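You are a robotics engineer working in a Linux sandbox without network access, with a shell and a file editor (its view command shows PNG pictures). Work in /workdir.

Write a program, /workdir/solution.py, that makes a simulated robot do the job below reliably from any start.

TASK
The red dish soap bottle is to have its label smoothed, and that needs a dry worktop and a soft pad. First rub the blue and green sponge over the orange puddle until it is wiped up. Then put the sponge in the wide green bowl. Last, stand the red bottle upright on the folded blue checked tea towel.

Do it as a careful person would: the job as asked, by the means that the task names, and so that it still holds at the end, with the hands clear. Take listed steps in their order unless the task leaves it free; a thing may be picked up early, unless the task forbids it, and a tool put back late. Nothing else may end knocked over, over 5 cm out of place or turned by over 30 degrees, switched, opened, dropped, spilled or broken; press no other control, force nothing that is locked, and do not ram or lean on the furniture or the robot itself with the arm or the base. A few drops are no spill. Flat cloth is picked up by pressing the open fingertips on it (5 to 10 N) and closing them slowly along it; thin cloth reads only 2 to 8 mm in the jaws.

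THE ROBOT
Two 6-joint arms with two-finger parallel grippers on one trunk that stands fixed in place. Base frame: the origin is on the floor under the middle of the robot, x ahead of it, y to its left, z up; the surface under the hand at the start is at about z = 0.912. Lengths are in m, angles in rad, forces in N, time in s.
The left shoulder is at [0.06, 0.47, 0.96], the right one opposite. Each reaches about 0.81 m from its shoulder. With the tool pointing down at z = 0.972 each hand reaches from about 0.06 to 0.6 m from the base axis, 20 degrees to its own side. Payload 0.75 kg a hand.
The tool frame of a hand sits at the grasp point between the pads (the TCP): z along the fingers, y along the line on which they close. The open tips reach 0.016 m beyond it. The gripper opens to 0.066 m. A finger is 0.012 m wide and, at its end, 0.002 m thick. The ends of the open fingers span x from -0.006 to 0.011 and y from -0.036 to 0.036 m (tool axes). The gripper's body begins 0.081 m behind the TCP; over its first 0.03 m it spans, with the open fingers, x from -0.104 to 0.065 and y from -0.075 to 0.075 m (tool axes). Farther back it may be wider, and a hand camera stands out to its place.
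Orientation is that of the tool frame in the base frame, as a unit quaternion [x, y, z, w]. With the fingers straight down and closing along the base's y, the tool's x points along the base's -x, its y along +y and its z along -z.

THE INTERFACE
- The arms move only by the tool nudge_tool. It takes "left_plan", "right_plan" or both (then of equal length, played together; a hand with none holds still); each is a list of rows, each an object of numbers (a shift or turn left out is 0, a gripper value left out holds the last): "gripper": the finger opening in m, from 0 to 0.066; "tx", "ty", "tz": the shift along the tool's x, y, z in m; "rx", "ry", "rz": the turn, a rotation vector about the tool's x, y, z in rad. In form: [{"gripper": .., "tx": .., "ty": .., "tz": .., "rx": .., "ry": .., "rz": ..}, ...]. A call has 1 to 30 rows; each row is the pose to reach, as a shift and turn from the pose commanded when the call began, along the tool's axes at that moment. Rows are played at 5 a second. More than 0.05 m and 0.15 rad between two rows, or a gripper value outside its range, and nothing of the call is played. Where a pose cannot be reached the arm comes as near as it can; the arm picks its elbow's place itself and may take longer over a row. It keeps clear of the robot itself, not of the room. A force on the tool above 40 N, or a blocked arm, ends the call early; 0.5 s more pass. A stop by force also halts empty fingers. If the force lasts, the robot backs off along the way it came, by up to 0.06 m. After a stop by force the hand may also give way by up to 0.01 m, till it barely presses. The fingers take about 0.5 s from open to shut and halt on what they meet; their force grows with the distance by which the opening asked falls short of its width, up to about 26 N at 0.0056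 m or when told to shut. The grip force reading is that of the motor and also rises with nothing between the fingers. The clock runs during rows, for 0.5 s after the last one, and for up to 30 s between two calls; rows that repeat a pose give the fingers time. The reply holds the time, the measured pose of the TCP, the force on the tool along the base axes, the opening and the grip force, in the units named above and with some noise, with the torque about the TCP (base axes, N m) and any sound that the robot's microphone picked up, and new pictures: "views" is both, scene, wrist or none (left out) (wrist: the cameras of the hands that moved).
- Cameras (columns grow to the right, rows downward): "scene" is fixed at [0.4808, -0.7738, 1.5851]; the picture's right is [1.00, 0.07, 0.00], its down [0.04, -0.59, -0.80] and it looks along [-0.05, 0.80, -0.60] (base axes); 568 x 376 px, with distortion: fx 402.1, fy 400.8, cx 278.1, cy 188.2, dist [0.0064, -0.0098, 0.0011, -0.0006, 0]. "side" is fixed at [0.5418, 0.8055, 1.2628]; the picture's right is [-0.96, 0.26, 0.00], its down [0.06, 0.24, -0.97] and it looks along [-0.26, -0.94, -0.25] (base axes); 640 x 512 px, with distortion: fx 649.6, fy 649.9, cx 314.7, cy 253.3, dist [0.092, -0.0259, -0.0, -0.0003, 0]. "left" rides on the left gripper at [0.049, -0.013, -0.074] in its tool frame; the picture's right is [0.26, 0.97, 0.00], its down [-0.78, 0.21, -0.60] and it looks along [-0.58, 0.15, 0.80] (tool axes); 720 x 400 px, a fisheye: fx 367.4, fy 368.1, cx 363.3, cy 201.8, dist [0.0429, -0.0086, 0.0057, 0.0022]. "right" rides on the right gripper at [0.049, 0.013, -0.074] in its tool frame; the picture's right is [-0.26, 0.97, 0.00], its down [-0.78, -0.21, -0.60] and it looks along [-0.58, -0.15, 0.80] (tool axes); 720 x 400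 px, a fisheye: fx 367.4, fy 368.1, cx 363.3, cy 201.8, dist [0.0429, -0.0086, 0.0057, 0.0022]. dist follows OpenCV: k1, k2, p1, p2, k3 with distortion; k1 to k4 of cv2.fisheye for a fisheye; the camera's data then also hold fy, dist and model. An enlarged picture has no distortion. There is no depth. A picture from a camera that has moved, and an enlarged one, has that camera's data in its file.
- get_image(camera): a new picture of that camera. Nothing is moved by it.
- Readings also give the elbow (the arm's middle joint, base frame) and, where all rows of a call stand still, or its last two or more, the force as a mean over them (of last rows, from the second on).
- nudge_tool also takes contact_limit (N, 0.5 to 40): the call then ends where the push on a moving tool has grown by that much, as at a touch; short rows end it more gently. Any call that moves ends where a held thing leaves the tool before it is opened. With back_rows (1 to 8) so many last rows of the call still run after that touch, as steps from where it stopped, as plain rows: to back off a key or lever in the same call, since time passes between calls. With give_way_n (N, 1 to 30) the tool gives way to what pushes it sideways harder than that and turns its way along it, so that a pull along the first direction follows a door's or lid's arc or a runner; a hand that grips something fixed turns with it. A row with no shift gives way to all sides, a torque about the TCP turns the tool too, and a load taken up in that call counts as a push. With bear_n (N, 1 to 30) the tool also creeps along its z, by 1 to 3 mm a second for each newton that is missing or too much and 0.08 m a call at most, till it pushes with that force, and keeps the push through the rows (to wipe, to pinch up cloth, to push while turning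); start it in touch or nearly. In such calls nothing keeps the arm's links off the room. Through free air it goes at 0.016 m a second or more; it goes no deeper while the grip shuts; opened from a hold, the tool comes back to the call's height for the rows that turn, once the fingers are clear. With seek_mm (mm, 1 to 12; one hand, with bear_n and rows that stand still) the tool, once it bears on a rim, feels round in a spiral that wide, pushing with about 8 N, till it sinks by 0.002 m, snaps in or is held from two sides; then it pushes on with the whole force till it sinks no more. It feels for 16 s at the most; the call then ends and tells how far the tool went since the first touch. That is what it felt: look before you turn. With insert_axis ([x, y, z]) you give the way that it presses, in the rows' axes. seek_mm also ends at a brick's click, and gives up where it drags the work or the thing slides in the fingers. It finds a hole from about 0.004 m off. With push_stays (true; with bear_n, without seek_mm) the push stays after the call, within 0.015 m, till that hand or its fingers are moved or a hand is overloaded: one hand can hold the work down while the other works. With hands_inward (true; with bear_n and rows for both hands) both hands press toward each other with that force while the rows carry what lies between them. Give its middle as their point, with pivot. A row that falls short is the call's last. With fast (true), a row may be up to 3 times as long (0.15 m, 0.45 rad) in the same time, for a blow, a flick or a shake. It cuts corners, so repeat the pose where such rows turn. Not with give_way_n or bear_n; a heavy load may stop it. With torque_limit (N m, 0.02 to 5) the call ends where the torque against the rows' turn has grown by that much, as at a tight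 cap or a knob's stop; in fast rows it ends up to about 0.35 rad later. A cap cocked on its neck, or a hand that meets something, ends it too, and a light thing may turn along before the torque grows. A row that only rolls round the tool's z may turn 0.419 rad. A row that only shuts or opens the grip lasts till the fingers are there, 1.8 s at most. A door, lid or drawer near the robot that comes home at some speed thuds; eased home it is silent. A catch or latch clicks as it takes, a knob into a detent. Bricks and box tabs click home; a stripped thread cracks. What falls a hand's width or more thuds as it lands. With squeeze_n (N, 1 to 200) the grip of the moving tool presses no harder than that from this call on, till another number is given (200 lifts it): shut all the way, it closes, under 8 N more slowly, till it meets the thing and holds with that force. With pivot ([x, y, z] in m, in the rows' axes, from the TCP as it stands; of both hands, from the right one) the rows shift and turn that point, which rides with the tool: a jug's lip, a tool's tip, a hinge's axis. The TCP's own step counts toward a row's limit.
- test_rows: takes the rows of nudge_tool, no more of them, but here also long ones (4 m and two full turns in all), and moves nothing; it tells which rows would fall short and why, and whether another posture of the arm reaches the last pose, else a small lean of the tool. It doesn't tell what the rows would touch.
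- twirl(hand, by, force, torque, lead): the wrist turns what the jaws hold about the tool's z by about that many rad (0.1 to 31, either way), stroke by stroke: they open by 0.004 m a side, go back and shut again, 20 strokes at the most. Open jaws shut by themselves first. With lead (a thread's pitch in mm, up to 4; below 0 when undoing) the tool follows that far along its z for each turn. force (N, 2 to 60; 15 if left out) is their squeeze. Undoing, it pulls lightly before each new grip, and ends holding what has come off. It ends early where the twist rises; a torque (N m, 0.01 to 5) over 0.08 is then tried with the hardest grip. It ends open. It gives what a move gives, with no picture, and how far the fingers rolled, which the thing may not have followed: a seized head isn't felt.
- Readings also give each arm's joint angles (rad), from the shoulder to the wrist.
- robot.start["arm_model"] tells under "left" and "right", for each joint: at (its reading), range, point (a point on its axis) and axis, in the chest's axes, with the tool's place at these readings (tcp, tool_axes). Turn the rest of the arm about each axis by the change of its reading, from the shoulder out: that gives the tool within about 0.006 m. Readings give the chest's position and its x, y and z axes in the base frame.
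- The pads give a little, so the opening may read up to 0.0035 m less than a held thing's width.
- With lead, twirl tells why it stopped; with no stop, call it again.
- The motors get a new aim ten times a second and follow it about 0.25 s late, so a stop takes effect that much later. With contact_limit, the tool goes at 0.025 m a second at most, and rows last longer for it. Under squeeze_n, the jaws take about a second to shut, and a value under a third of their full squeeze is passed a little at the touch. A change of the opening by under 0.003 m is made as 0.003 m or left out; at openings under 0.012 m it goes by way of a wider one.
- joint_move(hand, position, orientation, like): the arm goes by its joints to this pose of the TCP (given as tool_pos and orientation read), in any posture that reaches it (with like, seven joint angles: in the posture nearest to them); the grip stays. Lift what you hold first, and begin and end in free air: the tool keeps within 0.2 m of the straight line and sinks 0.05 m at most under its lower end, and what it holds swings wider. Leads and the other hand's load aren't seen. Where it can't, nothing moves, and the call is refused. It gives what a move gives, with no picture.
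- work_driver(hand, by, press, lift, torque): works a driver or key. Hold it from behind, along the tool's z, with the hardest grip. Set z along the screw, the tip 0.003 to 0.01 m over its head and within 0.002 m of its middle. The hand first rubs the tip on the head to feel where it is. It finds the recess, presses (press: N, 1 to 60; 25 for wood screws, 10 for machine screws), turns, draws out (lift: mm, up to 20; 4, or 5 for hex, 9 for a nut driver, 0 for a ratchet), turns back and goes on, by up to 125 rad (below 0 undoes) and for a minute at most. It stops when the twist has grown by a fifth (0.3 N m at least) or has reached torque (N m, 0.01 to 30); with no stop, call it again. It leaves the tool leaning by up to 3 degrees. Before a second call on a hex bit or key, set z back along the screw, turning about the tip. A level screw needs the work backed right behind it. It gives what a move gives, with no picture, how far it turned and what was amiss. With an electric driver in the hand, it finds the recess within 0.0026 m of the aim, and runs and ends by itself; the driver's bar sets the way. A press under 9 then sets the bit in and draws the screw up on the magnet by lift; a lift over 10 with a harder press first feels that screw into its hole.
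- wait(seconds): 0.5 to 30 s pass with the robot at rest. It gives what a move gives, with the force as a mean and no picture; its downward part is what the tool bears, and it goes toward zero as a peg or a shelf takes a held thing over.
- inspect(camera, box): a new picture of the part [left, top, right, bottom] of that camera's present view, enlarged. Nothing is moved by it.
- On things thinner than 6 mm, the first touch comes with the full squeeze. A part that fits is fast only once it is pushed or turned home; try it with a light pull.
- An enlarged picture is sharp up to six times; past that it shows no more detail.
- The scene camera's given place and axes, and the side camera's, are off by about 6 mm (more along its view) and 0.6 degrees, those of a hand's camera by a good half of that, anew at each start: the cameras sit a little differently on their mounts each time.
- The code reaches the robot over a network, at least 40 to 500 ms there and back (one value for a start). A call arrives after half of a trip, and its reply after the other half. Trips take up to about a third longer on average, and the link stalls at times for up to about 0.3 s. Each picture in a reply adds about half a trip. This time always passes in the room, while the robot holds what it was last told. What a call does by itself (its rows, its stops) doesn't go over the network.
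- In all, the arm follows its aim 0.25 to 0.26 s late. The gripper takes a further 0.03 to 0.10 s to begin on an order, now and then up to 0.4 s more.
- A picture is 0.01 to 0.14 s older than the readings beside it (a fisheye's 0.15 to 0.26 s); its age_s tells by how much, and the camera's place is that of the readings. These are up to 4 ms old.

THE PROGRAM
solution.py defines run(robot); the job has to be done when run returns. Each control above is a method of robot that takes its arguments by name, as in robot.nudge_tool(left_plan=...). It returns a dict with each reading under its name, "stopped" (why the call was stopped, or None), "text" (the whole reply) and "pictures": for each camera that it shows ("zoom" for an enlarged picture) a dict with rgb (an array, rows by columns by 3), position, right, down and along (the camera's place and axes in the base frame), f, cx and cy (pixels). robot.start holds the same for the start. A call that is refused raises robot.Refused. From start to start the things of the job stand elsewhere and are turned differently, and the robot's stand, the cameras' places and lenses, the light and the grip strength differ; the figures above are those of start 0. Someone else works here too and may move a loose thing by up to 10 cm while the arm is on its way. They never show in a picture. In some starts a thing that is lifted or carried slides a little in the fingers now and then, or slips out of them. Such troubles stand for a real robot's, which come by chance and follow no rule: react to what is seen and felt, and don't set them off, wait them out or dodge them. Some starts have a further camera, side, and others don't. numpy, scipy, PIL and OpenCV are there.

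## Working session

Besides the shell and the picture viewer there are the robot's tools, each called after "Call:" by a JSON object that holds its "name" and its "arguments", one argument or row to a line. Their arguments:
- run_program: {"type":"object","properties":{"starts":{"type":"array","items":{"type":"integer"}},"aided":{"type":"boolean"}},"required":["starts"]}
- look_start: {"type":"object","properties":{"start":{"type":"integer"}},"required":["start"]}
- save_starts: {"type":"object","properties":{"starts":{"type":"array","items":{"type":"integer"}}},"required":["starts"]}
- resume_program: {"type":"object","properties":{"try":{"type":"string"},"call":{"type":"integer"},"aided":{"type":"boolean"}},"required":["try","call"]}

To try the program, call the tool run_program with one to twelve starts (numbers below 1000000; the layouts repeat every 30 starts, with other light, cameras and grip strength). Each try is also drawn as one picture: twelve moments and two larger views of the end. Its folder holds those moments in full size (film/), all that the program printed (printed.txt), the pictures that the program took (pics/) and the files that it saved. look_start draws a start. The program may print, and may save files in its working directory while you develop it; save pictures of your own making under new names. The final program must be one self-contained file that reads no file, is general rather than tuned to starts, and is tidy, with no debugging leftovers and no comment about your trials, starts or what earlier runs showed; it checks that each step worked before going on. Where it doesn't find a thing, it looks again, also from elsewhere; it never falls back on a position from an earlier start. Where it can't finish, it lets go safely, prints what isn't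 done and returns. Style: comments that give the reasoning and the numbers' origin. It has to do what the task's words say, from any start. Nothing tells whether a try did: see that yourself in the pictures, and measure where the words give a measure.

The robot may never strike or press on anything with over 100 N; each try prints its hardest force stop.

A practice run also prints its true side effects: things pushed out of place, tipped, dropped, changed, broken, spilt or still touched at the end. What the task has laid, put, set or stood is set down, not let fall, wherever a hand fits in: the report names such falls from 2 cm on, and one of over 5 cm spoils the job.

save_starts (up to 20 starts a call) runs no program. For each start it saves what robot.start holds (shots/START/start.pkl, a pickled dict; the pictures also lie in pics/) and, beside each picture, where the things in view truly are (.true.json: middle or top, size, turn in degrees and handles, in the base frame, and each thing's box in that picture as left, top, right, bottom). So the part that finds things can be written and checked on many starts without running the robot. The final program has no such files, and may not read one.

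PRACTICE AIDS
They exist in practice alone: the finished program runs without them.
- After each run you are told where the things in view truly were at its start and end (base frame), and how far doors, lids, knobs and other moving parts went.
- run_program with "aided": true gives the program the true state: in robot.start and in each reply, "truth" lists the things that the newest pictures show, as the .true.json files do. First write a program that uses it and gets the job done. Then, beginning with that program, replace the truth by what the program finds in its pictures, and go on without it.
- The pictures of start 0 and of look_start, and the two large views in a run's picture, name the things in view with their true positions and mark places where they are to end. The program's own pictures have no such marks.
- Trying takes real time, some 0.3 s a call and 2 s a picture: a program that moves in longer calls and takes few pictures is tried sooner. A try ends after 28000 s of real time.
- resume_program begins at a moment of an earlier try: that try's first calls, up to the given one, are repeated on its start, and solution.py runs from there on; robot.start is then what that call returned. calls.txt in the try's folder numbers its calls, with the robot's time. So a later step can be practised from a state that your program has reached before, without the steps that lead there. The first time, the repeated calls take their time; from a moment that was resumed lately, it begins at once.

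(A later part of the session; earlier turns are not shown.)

Call:
{"name": "run_program", "arguments": {
  "starts": [8,18,21,29,1,2,4,5,7,9,13,14],
  "aided": true
}}

```text
start 8: the program ran to its end; ended at 189 s after 122 calls; force stops 0; side effects: none; picture: runs/022_start8/film.png
truly, at the start (base frame, m): block sponge middle [0.406, -0.136, 0.928]; pasta bowl middle [0.65, -0.15, 0.934], turned -90.0 degrees; dish soap squeeze bottle middle [0.58, 0.028, 1.024], turned 15.0 degrees; tea towel middle [0.518, 0.3, 0.915], its own corners [[0.393, 0.142, 0.913], [0.398, 0.143, 0.915], [0.397, 0.15, 0.916], [0.397, 0.155, 0.918]], 26% lying open; dishwasher program dial middle [0.335, -0.345, 0.795], turned to 0.0 degrees (shut 0.0, open 240.0)
truly, at the end (base frame, m): block sponge middle [0.658, -0.145, 0.94]; pasta bowl middle [0.65, -0.15, 0.934], turned -90.0 degrees; dish soap squeeze bottle middle [0.531, 0.311, 1.027], turned 38.0 degrees; tea towel middle [0.518, 0.3, 0.915], its own corners [[0.393, 0.142, 0.913], [0.398, 0.143, 0.915], [0.397, 0.15, 0.916], [0.397, 0.155, 0.918]], 26% lying open; dishwasher program dial middle [0.335, -0.345, 0.795], turned to 0.0 degrees (shut 0.0, open 240.0); tumbler middle [0.49, -0.49, 0.958], turned -90.0 degrees
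truly, parts that move: dishwasher program dial turns from 0 (shut) to 240 (open) degrees: 0 at the start, 0 to 0 on the way, 0 at the end; top left unit drawer slides from 0 (shut) to 600 (open) mm: 0 at the start, 0 to 0 on the way, 0 at the end; second left unit drawer slides from 0 (shut) to 600 (open) mm: 0 at the start, 0 to 0 on the way, 0 at the end; dial turns from 0 (shut) to 355 (open) degrees: 0 at the start, 0 to 0 on the way, 0 at the end
Done: the puddle is wiped up, the sponge is in the bowl, and the bottle stands on the towel.

start 18: the program ran to its end; ended at 199 s after 126 calls; force stops 0; side effects: none; picture: runs/022_start18/film.png
truly, at the start (base frame, m): block sponge middle [0.423, -0.119, 0.928]; pasta bowl middle [0.65, -0.15, 0.934], turned -90.0 degrees; dish soap squeeze bottle middle [0.589, 0.045, 1.024], turned 41.0 degrees; tea towel middle [0.518, 0.3, 0.915], its own corners [[0.393, 0.142, 0.913], [0.398, 0.143, 0.915], [0.397, 0.15, 0.916], [0.397, 0.155, 0.918]], 26% lying open; dishwasher program dial middle [0.335, -0.345, 0.795], turned to 0.0 degrees (shut 0.0, open 240.0)
truly, at the end (base frame, m): block sponge middle [0.647, -0.142, 0.938]; pasta bowl middle [0.65, -0.15, 0.934], turned -90.0 degrees; dish soap squeeze bottle middle [0.52, 0.302, 1.028], turned 56.0 degrees; tea towel middle [0.518, 0.3, 0.915], its own corners [[0.393, 0.142, 0.913], [0.398, 0.143, 0.915], [0.397, 0.15, 0.916], [0.397, 0.155, 0.918]], 26% lying open; dishwasher power button middle [0.344, -0.285, 0.789], slid to -0.0 (shut 0.0, open 0.002); dishwasher program dial middle [0.335, -0.345, 0.795], turned to 0.0 degrees (shut 0.0, open 240.0); tumbler middle [0.49, -0.49, 0.958], turned -90.0 degrees
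truly, parts that move: dishwasher program dial turns from 0 (shut) to 240 (open) degrees: 0 at the start, 0 to 0 on the way, 0 at the end; top left unit drawer slides from 0 (shut) to 600 (open) mm: 0 at the start, 0 to 0 on the way, 0 at the end; second left unit drawer slides from 0 (shut) to 600 (open) mm: 0 at the start, 0 to 0 on the way, 0 at the end; dial turns from 0 (shut) to 355 (open) degrees: 0 at the start, 0 to 0 on the way, 0 at the end; dishwasher power button slides from 0 (shut) to 2 (open) mm: -0 at the start, -0 to -0 on the way, -0 at the end
Setback: the bottle slipped out of the fingers.
Done: the puddle is wiped up, the sponge is in the bowl, and the bottle stands on the towel.

start 21: the program ran to its end; ended at 240 s after 166 calls; force stops 0; side effects: none; picture: runs/022_start21/film.png
truly, at the start (base frame, m): block sponge middle [0.433, -0.231, 0.928]; pasta bowl middle [0.65, -0.15, 0.934], turned -90.0 degrees; dish soap squeeze bottle middle [0.629, 0.053, 1.024], turned -40.0 degrees; tea towel middle [0.518, 0.3, 0.915], its own corners [[0.393, 0.142, 0.913], [0.398, 0.143, 0.915], [0.397, 0.15, 0.916], [0.397, 0.155, 0.918]], 26% lying open; dishwasher program dial middle [0.335, -0.345, 0.795], turned to 0.0 degrees (shut 0.0, open 240.0)
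truly, at the end (base frame, m): block sponge middle [0.654, -0.163, 0.94]; pasta bowl middle [0.65, -0.15, 0.934], turned -90.0 degrees; dish soap squeeze bottle middle [0.52, 0.308, 1.027], turned -20.0 degrees; tea towel middle [0.518, 0.3, 0.915], its own corners [[0.393, 0.142, 0.913], [0.398, 0.143, 0.915], [0.397, 0.15, 0.916], [0.397, 0.155, 0.918]], 26% lying open; dishwasher program dial middle [0.335, -0.345, 0.795], turned to 0.0 degrees (shut 0.0, open 240.0); tumbler middle [0.49, -0.49, 0.958], turned -90.0 degrees
truly, parts that move: dishwasher program dial turns from 0 (shut) to 240 (open) degrees: 0 at the start, 0 to 0 on the way, 0 at the end; top left unit drawer slides from 0 (shut) to 600 (open) mm: 0 at the start, 0 to 0 on the way, 0 at the end; second left unit drawer slides from 0 (shut) to 600 (open) mm: 0 at the start, 0 to 0 on the way, 0 at the end; dial turns from 0 (shut) to 355 (open) degrees: 0 at the start, 0 to 0 on the way, 0 at the end
Setback: the bottle slipped out of the fingers.
Done: the puddle is wiped up, the sponge is in the bowl, and the bottle stands on the towel.

start 29: the program ran to its end; ended at 167 s after 120 calls; force stops 0; side effects: none; picture: runs/022_start29/film.png
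truly, at the start (base frame, m): block sponge middle [0.413, -0.264, 0.928]; pasta bowl middle [0.6, -0.25, 0.934], turned -90.0 degrees; dish soap squeeze bottle middle [0.585, -0.072, 1.024], turned -21.0 degrees; tea towel middle [0.468, 0.2, 0.915], its own corners [[0.343, 0.042, 0.913], [0.348, 0.043, 0.915], [0.347, 0.05, 0.916], [0.347, 0.055, 0.918]], 26% lying open
truly, at the end (base frame, m): block sponge middle [0.596, -0.242, 0.939]; pasta bowl middle [0.6, -0.25, 0.934], turned -90.0 degrees; dish soap squeeze bottle middle [0.476, 0.209, 1.027], turned 2.0 degrees; tea towel middle [0.468, 0.2, 0.915], its own corners [[0.343, 0.042, 0.913], [0.348, 0.043, 0.915], [0.347, 0.05, 0.916], [0.347, 0.055, 0.918]], 26% lying open; dishwasher program dial middle [0.285, -0.445, 0.795], turned to 0.0 degrees (shut 0.0, open 240.0); tumbler middle [0.44, -0.59, 0.958], turned -90.0 degrees
truly, parts that move: top left unit drawer slides from 0 (shut) to 600 (open) mm: 0 at the start, 0 to 0 on the way, 0 at the end; second left unit drawer slides from 0 (shut) to 600 (open) mm: 0 at the start, 0 to 0 on the way, 0 at the end; dial turns from 0 (shut) to 355 (open) degrees: 0 at the start, 0 to 0 on the way, 0 at the end; dishwasher program dial turns from 0 (shut) to 240 (open) degrees: 0 at the start, 0 to 0 on the way, 0 at the end
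Done: the puddle is wiped up, the sponge is in the bowl, and the bottle stands on the towel.

start 1: the program ran to its end; ended at 134 s after 96 calls; force stops 0; side effects: none; picture: runs/022_start1/film.png
truly, at the start (base frame, m): block sponge middle [0.333, -0.234, 0.928]; pasta bowl middle [0.6, -0.2, 0.934], turned -90.0 degrees; dish soap squeeze bottle middle [0.492, 0.023, 1.024], turned 85.0 degrees; tea towel middle [0.468, 0.25, 0.915], its own corners [[0.343, 0.092, 0.913], [0.348, 0.093, 0.915], [0.347, 0.1, 0.916], [0.347, 0.105, 0.918]], 26% lying open; dishwasher program dial middle [0.285, -0.395, 0.795], turned to 0.0 degrees (shut 0.0, open 240.0)
truly, at the end (base frame, m): block sponge middle [0.611, -0.193, 0.941]; pasta bowl middle [0.6, -0.2, 0.934], turned -90.0 degrees; dish soap squeeze bottle middle [0.482, 0.251, 1.027], turned 104.0 degrees; tea towel middle [0.468, 0.25, 0.915], its own corners [[0.343, 0.092, 0.913], [0.348, 0.093, 0.915], [0.347, 0.1, 0.916], [0.347, 0.105, 0.918]], 26% lying open; dishwasher program dial middle [0.285, -0.395, 0.795], turned to 0.0 degrees (shut 0.0, open 240.0); tumbler middle [0.44, -0.54, 0.958], turned -90.0 degrees
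truly, parts that move: dishwasher program dial turns from 0 (shut) to 240 (open) degrees: 0 at the start, 0 to 0 on the way, 0 at the end; top left unit drawer slides from 0 (shut) to 600 (open) mm: 0 at the start, 0 to 0 on the way, 0 at the end; second left unit drawer slides from 0 (shut) to 600 (open) mm: 0 at the start, 0 to 0 on the way, 0 at the end; dial turns from 0 (shut) to 355 (open) degrees: 0 at the start, 0 to 0 on the way, 0 at the end
Done: the puddle is wiped up, the sponge is in the bowl, and the bottle stands on the towel.

start 2: the program ran to its end; ended at 140 s after 91 calls; force stops 0; side effects: none; picture: runs/022_start2/film.png
truly, at the start (base frame, m): block sponge middle [0.303, -0.248, 0.928]; pasta bowl middle [0.55, -0.15, 0.934], turned -90.0 degrees; dish soap squeeze bottle middle [0.526, 0.047, 1.024], turned -71.0 degrees; tea towel middle [0.418, 0.3, 0.915], its own corners [[0.293, 0.142, 0.913], [0.298, 0.143, 0.915], [0.297, 0.15, 0.916], [0.297, 0.155, 0.918]], 26% lying open
truly, at the end (base frame, m): block sponge middle [0.559, -0.161, 0.941]; pasta bowl middle [0.55, -0.15, 0.934], turned -90.0 degrees; dish soap squeeze bottle middle [0.41, 0.294, 1.027], turned -54.0 degrees; tea towel middle [0.418, 0.3, 0.915], its own corners [[0.293, 0.142, 0.913], [0.298, 0.143, 0.915], [0.297, 0.15, 0.916], [0.297, 0.155, 0.918]], 26% lying open; dishwasher program dial middle [0.235, -0.345, 0.795], turned to 0.0 degrees (shut 0.0, open 240.0); tumbler middle [0.39, -0.49, 0.958], turned -90.0 degrees
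truly, parts that move: top left unit drawer slides from 0 (shut) to 600 (open) mm: 0 at the start, 0 to 0 on the way, 0 at the end; dishwasher power button slides from 0 (shut) to 2 (open) mm: -0 at the start, -0 to -0 on the way, -0 at the end; dishwasher program dial turns from 0 (shut) to 240 (open) degrees: 0 at the start, 0 to 0 on the way, 0 at the end; dishwasher start button slides from 0 (shut) to 2 (open) mm: -0 at the start, -0 to -0 on the way, -0 at the end; second left unit drawer slides from 0 (shut) to 600 (open) mm: 0 at the start, 0 to 0 on the way, 0 at the end; dial turns from 0 (shut) to 355 (open) degrees: 0 at the start, 0 to 0 on the way, 0 at the end
Done: the puddle is wiped up, the sponge is in the bowl, and the bottle stands on the towel.

start 4: the program ran to its end; ended at 195 s after 117 calls; force stops 0; side effects: none; picture: runs/022_start4/film.png
truly, at the start (base frame, m): block sponge middle [0.339, -0.168, 0.928]; pasta bowl middle [0.6, -0.2, 0.934], turned -90.0 degrees; dish soap squeeze bottle middle [0.563, -0.024, 1.024], turned 101.0 degrees; tea towel middle [0.468, 0.25, 0.915], its own corners [[0.343, 0.092, 0.913], [0.348, 0.093, 0.915], [0.347, 0.1, 0.916], [0.347, 0.105, 0.918]], 26% lying open; dishwasher program dial middle [0.285, -0.395, 0.795], turned to 0.0 degrees (shut 0.0, open 240.0)
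truly, at the end (base frame, m): block sponge middle [0.604, -0.204, 0.937]; pasta bowl middle [0.6, -0.2, 0.934], turned -90.0 degrees; dish soap squeeze bottle middle [0.476, 0.253, 1.027], turned 133.0 degrees; tea towel middle [0.468, 0.25, 0.915], its own corners [[0.343, 0.092, 0.913], [0.348, 0.093, 0.915], [0.347, 0.1, 0.916], [0.347, 0.105, 0.918]], 26% lying open; dishwasher program dial middle [0.285, -0.395, 0.795], turned to 0.0 degrees (shut 0.0, open 240.0); tumbler middle [0.44, -0.54, 0.958], turned -90.0 degrees
truly, parts that move: dishwasher program dial turns from 0 (shut) to 240 (open) degrees: 0 at the start, 0 to 0 on the way, 0 at the end; top left unit drawer slides from 0 (shut) to 600 (open) mm: 0 at the start, 0 to 0 on the way, 0 at the end; second left unit drawer slides from 0 (shut) to 600 (open) mm: 0 at the start, 0 to 0 on the way, 0 at the end; dial turns from 0 (shut) to 355 (open) degrees: 0 at the start, 0 to 0 on the way, 0 at the end
Done: the puddle is wiped up, the sponge is in the bowl, and the bottle stands on the towel.

start 5: the program ran to its end; ended at 169 s after 114 calls; force stops 0; side effects: none; picture: runs/022_start5/film.png
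truly, at the start (base frame, m): block sponge middle [0.332, -0.26, 0.928]; pasta bowl middle [0.55, -0.15, 0.934], turned -90.0 degrees; dish soap squeeze bottle middle [0.467, 0.081, 1.024], turned -121.0 degrees; tea towel middle [0.418, 0.3, 0.915], its own corners [[0.293, 0.142, 0.913], [0.298, 0.143, 0.915], [0.297, 0.15, 0.916], [0.297, 0.155, 0.918]], 26% lying open; dishwasher program dial middle [0.235, -0.345, 0.795], turned to 0.0 degrees (shut 0.0, open 240.0); tumbler middle [0.39, -0.49, 0.958], turned -90.0 degrees
truly, at the end (base frame, m): block sponge middle [0.55, -0.148, 0.937]; pasta bowl middle [0.55, -0.15, 0.934], turned -90.0 degrees; dish soap squeeze bottle middle [0.42, 0.292, 1.028], turned -105.0 degrees; tea towel middle [0.419, 0.3, 0.915], its own corners [[0.294, 0.141, 0.913], [0.299, 0.143, 0.915], [0.298, 0.15, 0.916], [0.299, 0.154, 0.918]], 26% lying open; tumbler middle [0.39, -0.49, 0.958], turned -90.0 degrees; dishwasher program dial middle [0.235, -0.345, 0.795], turned to 0.0 degrees (shut 0.0, open 240.0)
truly, parts that move: dishwasher program dial turns from 0 (shut) to 240 (open) degrees: 0 at the start, 0 to 0 on the way, 0 at the end; top left unit drawer slides from 0 (shut) to 600 (open) mm: 0 at the start, 0 to 0 on the way, 0 at the end; second left unit drawer slides from 0 (shut) to 600 (open) mm: 0 at the start, 0 to 0 on the way, 0 at the end; dial turns from 0 (shut) to 355 (open) degrees: 0 at the start, 0 to 0 on the way, 0 at the end
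Setback: the bottle slipped out of the fingers.
Done: the puddle is wiped up, the sponge is in the bowl, and the bottle stands on the towel.

start 7: the program ran to its end; ended at 187 s after 114 calls; force stops 0; side effects: none; picture: runs/022_start7/film.png
truly, at the start (base frame, m): block sponge middle [0.364, -0.32, 0.928]; pasta bowl middle [0.65, -0.25, 0.934], turned -90.0 degrees; dish soap squeeze bottle middle [0.588, -0.03, 1.024], turned 148.0 degrees; tea towel middle [0.518, 0.2, 0.915], its own corners [[0.393, 0.042, 0.913], [0.398, 0.043, 0.915], [0.397, 0.05, 0.916], [0.397, 0.055, 0.918]], 26% lying open; dishwasher program dial middle [0.335, -0.445, 0.795], turned to 0.0 degrees (shut 0.0, open 240.0)
truly, at the end (base frame, m): block sponge middle [0.652, -0.249, 0.937]; pasta bowl middle [0.65, -0.25, 0.934], turned -90.0 degrees; dish soap squeeze bottle middle [0.528, 0.202, 1.027], turned 172.0 degrees; tea towel middle [0.518, 0.2, 0.915], its own corners [[0.393, 0.042, 0.913], [0.398, 0.043, 0.915], [0.397, 0.05, 0.916], [0.397, 0.055, 0.918]], 26% lying open; dishwasher program dial middle [0.335, -0.445, 0.795], turned to 0.0 degrees (shut 0.0, open 240.0); tumbler middle [0.49, -0.59, 0.958], turned -90.0 degrees
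truly, parts that move: dishwasher program dial turns from 0 (shut) to 240 (open) degrees: 0 at the start, 0 to 0 on the way, 0 at the end; top left unit drawer slides from 0 (shut) to 600 (open) mm: 0 at the start, 0 to 0 on the way, 0 at the end; dishwasher power button slides from 0 (shut) to 2 (open) mm: -0 at the start, -0 to -0 on the way, -0 at the end; dishwasher start button slides from 0 (shut) to 2 (open) mm: -0 at the start, -0 to -0 on the way, -0 at the end; second left unit drawer slides from 0 (shut) to 600 (open) mm: 0 at the start, 0 to 0 on the way, 0 at the end; dial turns from 0 (shut) to 355 (open) degrees: 0 at the start, 0 to 0 on the way, 0 at the end
Done: the puddle is wiped up, the sponge is in the bowl, and the bottle stands on the towel.

start 9: the program ran to its end; ended at 182 s after 96 calls; force stops 0; side effects: none; picture: runs/022_start9/film.png
truly, at the start (base frame, m): block sponge middle [0.306, -0.244, 0.928]; pasta bowl middle [0.6, -0.15, 0.934], turned -90.0 degrees; dish soap squeeze bottle middle [0.531, 0.086, 1.024], turned -10.0 degrees; tea towel middle [0.468, 0.3, 0.915], its own corners [[0.343, 0.142, 0.913], [0.348, 0.143, 0.915], [0.347, 0.15, 0.916], [0.347, 0.155, 0.918]], 26% lying open; dishwasher program dial middle [0.285, -0.345, 0.795], turned to 0.0 degrees (shut 0.0, open 240.0)
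truly, at the end (base frame, m): block sponge middle [0.603, -0.141, 0.939]; pasta bowl middle [0.6, -0.15, 0.934], turned -90.0 degrees; dish soap squeeze bottle middle [0.474, 0.3, 1.027], turned 7.0 degrees; tea towel middle [0.468, 0.3, 0.915], its own corners [[0.343, 0.142, 0.913], [0.348, 0.143, 0.915], [0.347, 0.15, 0.916], [0.347, 0.155, 0.918]], 26% lying open; dishwasher program dial middle [0.285, -0.345, 0.795], turned to 0.0 degrees (shut 0.0, open 240.0); tumbler middle [0.44, -0.49, 0.958], turned -90.0 degrees
truly, parts that move: dishwasher program dial turns from 0 (shut) to 240 (open) degrees: 0 at the start, 0 to 0 on the way, 0 at the end; top left unit drawer slides from 0 (shut) to 600 (open) mm: 0 at the start, 0 to 0 on the way, 0 at the end; dishwasher power button slides from 0 (shut) to 2 (open) mm: -0 at the start, -0 to -0 on the way, -0 at the end; dishwasher start button slides from 0 (shut) to 2 (open) mm: -0 at the start, -0 to -0 on the way, -0 at the end; second left unit drawer slides from 0 (shut) to 600 (open) mm: 0 at the start, 0 to 0 on the way, 0 at the end; dial turns from 0 (shut) to 355 (open) degrees: 0 at the start, 0 to 0 on the way, 0 at the end
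Done: the puddle is wiped up, the sponge is in the bowl, and the bottle stands on the towel.

start 13: the program ran to its end; ended at 206 s after 130 calls; force stops 0; side effects: none; picture: runs/022_start13/film.png
truly, at the start (base frame, m): block sponge middle [0.32, -0.2, 0.928]; pasta bowl middle [0.6, -0.2, 0.934], turned -90.0 degrees; dish soap squeeze bottle middle [0.59, -0.007, 1.024], turned -167.0 degrees; tea towel middle [0.468, 0.25, 0.915], its own corners [[0.343, 0.092, 0.913], [0.348, 0.093, 0.915], [0.347, 0.1, 0.916], [0.347, 0.105, 0.918]], 26% lying open; dishwasher program dial middle [0.285, -0.395, 0.795], turned to 0.0 degrees (shut 0.0, open 240.0); tumbler middle [0.44, -0.54, 0.958], turned -90.0 degrees
truly, at the end (base frame, m): block sponge middle [0.598, -0.201, 0.936]; pasta bowl middle [0.6, -0.2, 0.934], turned -90.0 degrees; dish soap squeeze bottle middle [0.471, 0.267, 1.027], turned -138.0 degrees; tea towel middle [0.468, 0.25, 0.915], its own corners [[0.343, 0.092, 0.913], [0.348, 0.093, 0.915], [0.347, 0.1, 0.916], [0.348, 0.104, 0.918]], 26% lying open; dishwasher program dial middle [0.285, -0.395, 0.795], turned to 0.0 degrees (shut 0.0, open 240.0); tumbler middle [0.44, -0.54, 0.958], turned -90.0 degrees
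truly, parts that move: dishwasher program dial turns from 0 (shut) to 240 (open) degrees: 0 at the start, 0 to 0 on the way, 0 at the end; top left unit drawer slides from 0 (shut) to 600 (open) mm: 0 at the start, 0 to 0 on the way, 0 at the end; dishwasher power button slides from 0 (shut) to 2 (open) mm: -0 at the start, -0 to -0 on the way, -0 at the end; second left unit drawer slides from 0 (shut) to 600 (open) mm: 0 at the start, 0 to 0 on the way, 0 at the end; dial turns from 0 (shut) to 355 (open) degrees: 0 at the start, 0 to 0 on the way, 0 at the end
Done: the puddle is wiped up, the sponge is in the bowl, and the bottle stands on the towel.

start 14: the program ran to its end; ended at 167 s after 114 calls; force stops 0; side effects: none; picture: runs/022_start14/film.png
truly, at the start (base frame, m): block sponge middle [0.412, -0.336, 0.928]; pasta bowl middle [0.6, -0.2, 0.934], turned -90.0 degrees; dish soap squeeze bottle middle [0.531, -0.03, 1.024], turned 100.0 degrees; tea towel middle [0.468, 0.25, 0.915], its own corners [[0.343, 0.092, 0.913], [0.348, 0.093, 0.915], [0.347, 0.1, 0.916], [0.347, 0.105, 0.918]], 26% lying open; tumbler middle [0.44, -0.54, 0.958], turned -90.0 degrees
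truly, at the end (base frame, m): block sponge middle [0.599, -0.198, 0.936]; pasta bowl middle [0.6, -0.2, 0.934], turned -90.0 degrees; dish soap squeeze bottle middle [0.473, 0.246, 1.028], turned 119.0 degrees; tea towel middle [0.468, 0.25, 0.915], its own corners [[0.343, 0.092, 0.913], [0.348, 0.093, 0.915], [0.347, 0.1, 0.916], [0.347, 0.105, 0.918]], 26% lying open; dishwasher program dial middle [0.285, -0.395, 0.795], turned to 0.0 degrees (shut 0.0, open 240.0); tumbler middle [0.44, -0.54, 0.958], turned -90.0 degrees
truly, parts that move: top left unit drawer slides from 0 (shut) to 600 (open) mm: 0 at the start, 0 to 0 on the way, 0 at the end; second left unit drawer slides from 0 (shut) to 600 (open) mm: 0 at the start, 0 to 0 on the way, 0 at the end; dial turns from 0 (shut) to 355 (open) degrees: 0 at the start, 0 to 0 on the way, 0 at the end; dishwasher program dial turns from 0 (shut) to 240 (open) degrees: 0 at the start, 0 to 0 on the way, 0 at the end
Done: the puddle is wiped up, the sponge is in the bowl, and the bottle stands on the towel.
```

```bash
cd /workdir && wc -l dev/src/*.py && cat dev/build.sh && cat dev/src/a_geometry.py && cat dev/src/z_debug.py
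```

```text
   90 dev/src/a_geometry.py
  416 dev/src/b_vision.py
  217 dev/src/c_arm.py
  734 dev/src/d_task.py
   25 dev/src/z_debug.py
 1482 total
#!/bin/bash
# build.sh [final]: join the sources; "final" drops the debug lines.
cd /workdir
if [ "$1" = final ]; then cat dev/src/[a-d]_*.py | grep -v '#D$' > solution.py
else cat dev/src/[a-d]_*.py dev/src/z_debug.py > solution.py; fi
python3 -m py_compile solution.py && rm -rf __pycache__ && wc -l solution.py
import itertools
import re
from typing import NamedTuple

import cv2
import numpy as np
from scipy.optimize import least_squares
from scipy.spatial import KDTree
from scipy.spatial.transform import Rotation

# ---------------------------------------------------------------------------------------------
# Dimensions (m). The robot's come from its data sheet and arm model, the things' were measured
# in pictures. Where a thing stands is always found anew.
# ---------------------------------------------------------------------------------------------
TABLE = 0.912
UP = np.array([0.0, 0.0, 1.0])
SHOULDER = {"left": np.array([0.06, 0.47, 0.96]), "right": np.array([0.06, -0.47, 0.96])}
UPPER_ARM, FOREARM, HAND = 0.3058, 0.300, 0.1997
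OPEN = 0.066

SPONGE_L, SPONGE_W, SPONGE_H, SPONGE_PAD, SPONGE_CORNER = 0.0935, 0.063, 0.029, 0.0045, 0.008
BOWL_R, BOWL_H, BOWL_FOOT_R, BOWL_FLOOR = 0.114, 0.045, 0.05, 0.008
# The towel lies 3 mm thick, but its fold stands higher.
TOWEL_L, TOWEL_W, TOWEL_H, TOWEL_FOLD = 0.325, 0.23, 0.003, 0.016
# The red part of the bottle as ovals: height, half width, half thickness, squareness.
BOTTLE = np.array([[0.004, 0.038, 0.023, 2.6], [0.107, 0.039, 0.024, 2.6], [0.122, 0.039, 0.024, 2.6],
                   [0.133, 0.0376, 0.023, 2.5], [0.1876, 0.014, 0.014, 2.0]])
NECK_R, CAP_R, NOZZLE_R, CAP_LOW, CAP_HIGH, BOTTLE_H = 0.0128, 0.0151, 0.0095, 0.195, 0.210, 0.225


def turn(axis, angle):
    return Rotation.from_euler(axis, angle).as_matrix()


def from_vector(rotation_vector):
    return Rotation.from_rotvec(rotation_vector).as_matrix()


def to_vector(rotation):
    return Rotation.from_matrix(rotation).as_rotvec()


def unit(v):
    return v / np.maximum(np.linalg.norm(v, axis=-1, keepdims=True), 1e-12)


def level(angle):
    return np.array([np.cos(angle), np.sin(angle), 0.0])


def bearing(v):
    return float(np.arctan2(v[1], v[0]))


def at_height(point, height):
    """The point of the same x and y that lies `height` over the worktop."""
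    return np.array([point[0], point[1], TABLE + height])


def apart(a, b):
    """Distance along the worktop."""
    return float(np.hypot(a[0] - b[0], a[1] - b[1]))


def box(xs, ys, zs):
    return np.stack(np.meshgrid(xs, ys, zs, indexing="ij"), axis=-1).reshape(-1, 3).astype(float)


def oval(z, a, b, squareness=2.0, n=32):
    """A level superellipse."""
    t = np.arange(n) * 2 * np.pi / n
    ring = np.c_[np.cos(t), np.sin(t)]
    return np.c_[np.sign(ring) * abs(ring) ** (2 / squareness) * [a, b], np.full(n, z)]


def rounded_rectangle(length, width, corner, z):
    t = (np.arange(24) + 0.5) * 2 * np.pi / 24
    centres = np.c_[np.sign(np.cos(t)) * (length / 2 - corner), np.sign(np.sin(t)) * (width / 2 - corner)]
    return np.c_[centres + corner * np.c_[np.cos(t), np.sin(t)], np.full(24, z)]


def hull_of(xy):
    return xy[cv2.convexHull(xy.astype(np.float32), returnPoints=False).ravel()]


def beyond_hull(hull, xy):
    """How far each point lies outside a convex outline (negative: inside)."""
    edges = np.roll(hull, -1, axis=0) - hull
    normals = unit(np.c_[edges[:, 1], -edges[:, 0]])
    return (xy @ normals.T - (hull * normals).sum(axis=1)).max(axis=1)


VERBOSE = False
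np.set_printoptions(precision=4, suppress=True, linewidth=220)
def trace(arm, reply, goal, options):
    e = arm.position - goal[0]
    print(f"  [{reply['time']:.1f} {arm.side[0]}] p {arm.position} err {(e*1000).round(1)} rot {np.degrees(to_vector(arm.axes @ goal[1].T)).round(1)} F {reply[arm.side+'_wrist_force']} w {arm.opening} g {reply[arm.side+'_grasp_force']} q {np.round(reply[arm.side+'_joint angles'],2)[[0,1,3,4,5,6]]} {reply['stopped'] or ''} { {k: v for k, v in options.items() if k != 'insert_axis'} or ''}")
    extra = [l for l in reply['text'].split('\n') if not l.startswith(('left', 'right', 'time', 'chest', 'stopped', 'stops so'))]
    if np.linalg.norm(e) > 0.03: print('TEXT', reply['text'].replace('\n', ' | '))
    if extra: print('     ', ' | '.join(extra)[:300])
def show(name, view, bodies):
    im = view.rgb[:, :, ::-1].copy()
    for b in bodies:
        h = hull_of(view.flat(b)); h2 = np.roll(h, -1, 0)
        uv = view.pixels((h[:, None] + (h2 - h)[:, None] * np.linspace(0, 1, 8)[:, None]).reshape(-1, 2))
        cv2.polylines(im, [np.clip(uv * 16, -3e4, 3e4).astype(np.int32)], True, (0, 255, 255), 1, cv2.LINE_AA, 4)
    show.n = getattr(show, 'n', 0) + 1
    cv2.imwrite(f'dbg_{show.n:02d}_{name}.jpg', im, [1, 92])
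def tell(name, t):
    print(name, None if t is None else f'{t.place} yaw {np.degrees(t.yaw):.1f} lean {np.degrees(t.lean).round(1)} fit {t.fit:.2f}')
import builtins
def print(*args):
    text = ' '.join(map(str, args))
    with open('log.txt', 'a') as f: f.write(text + '\n')
    if text.startswith(('Setback', 'Done', 'Not done', 'The hands', 'NOT', 'DONE')): builtins.print(text[:200])
```

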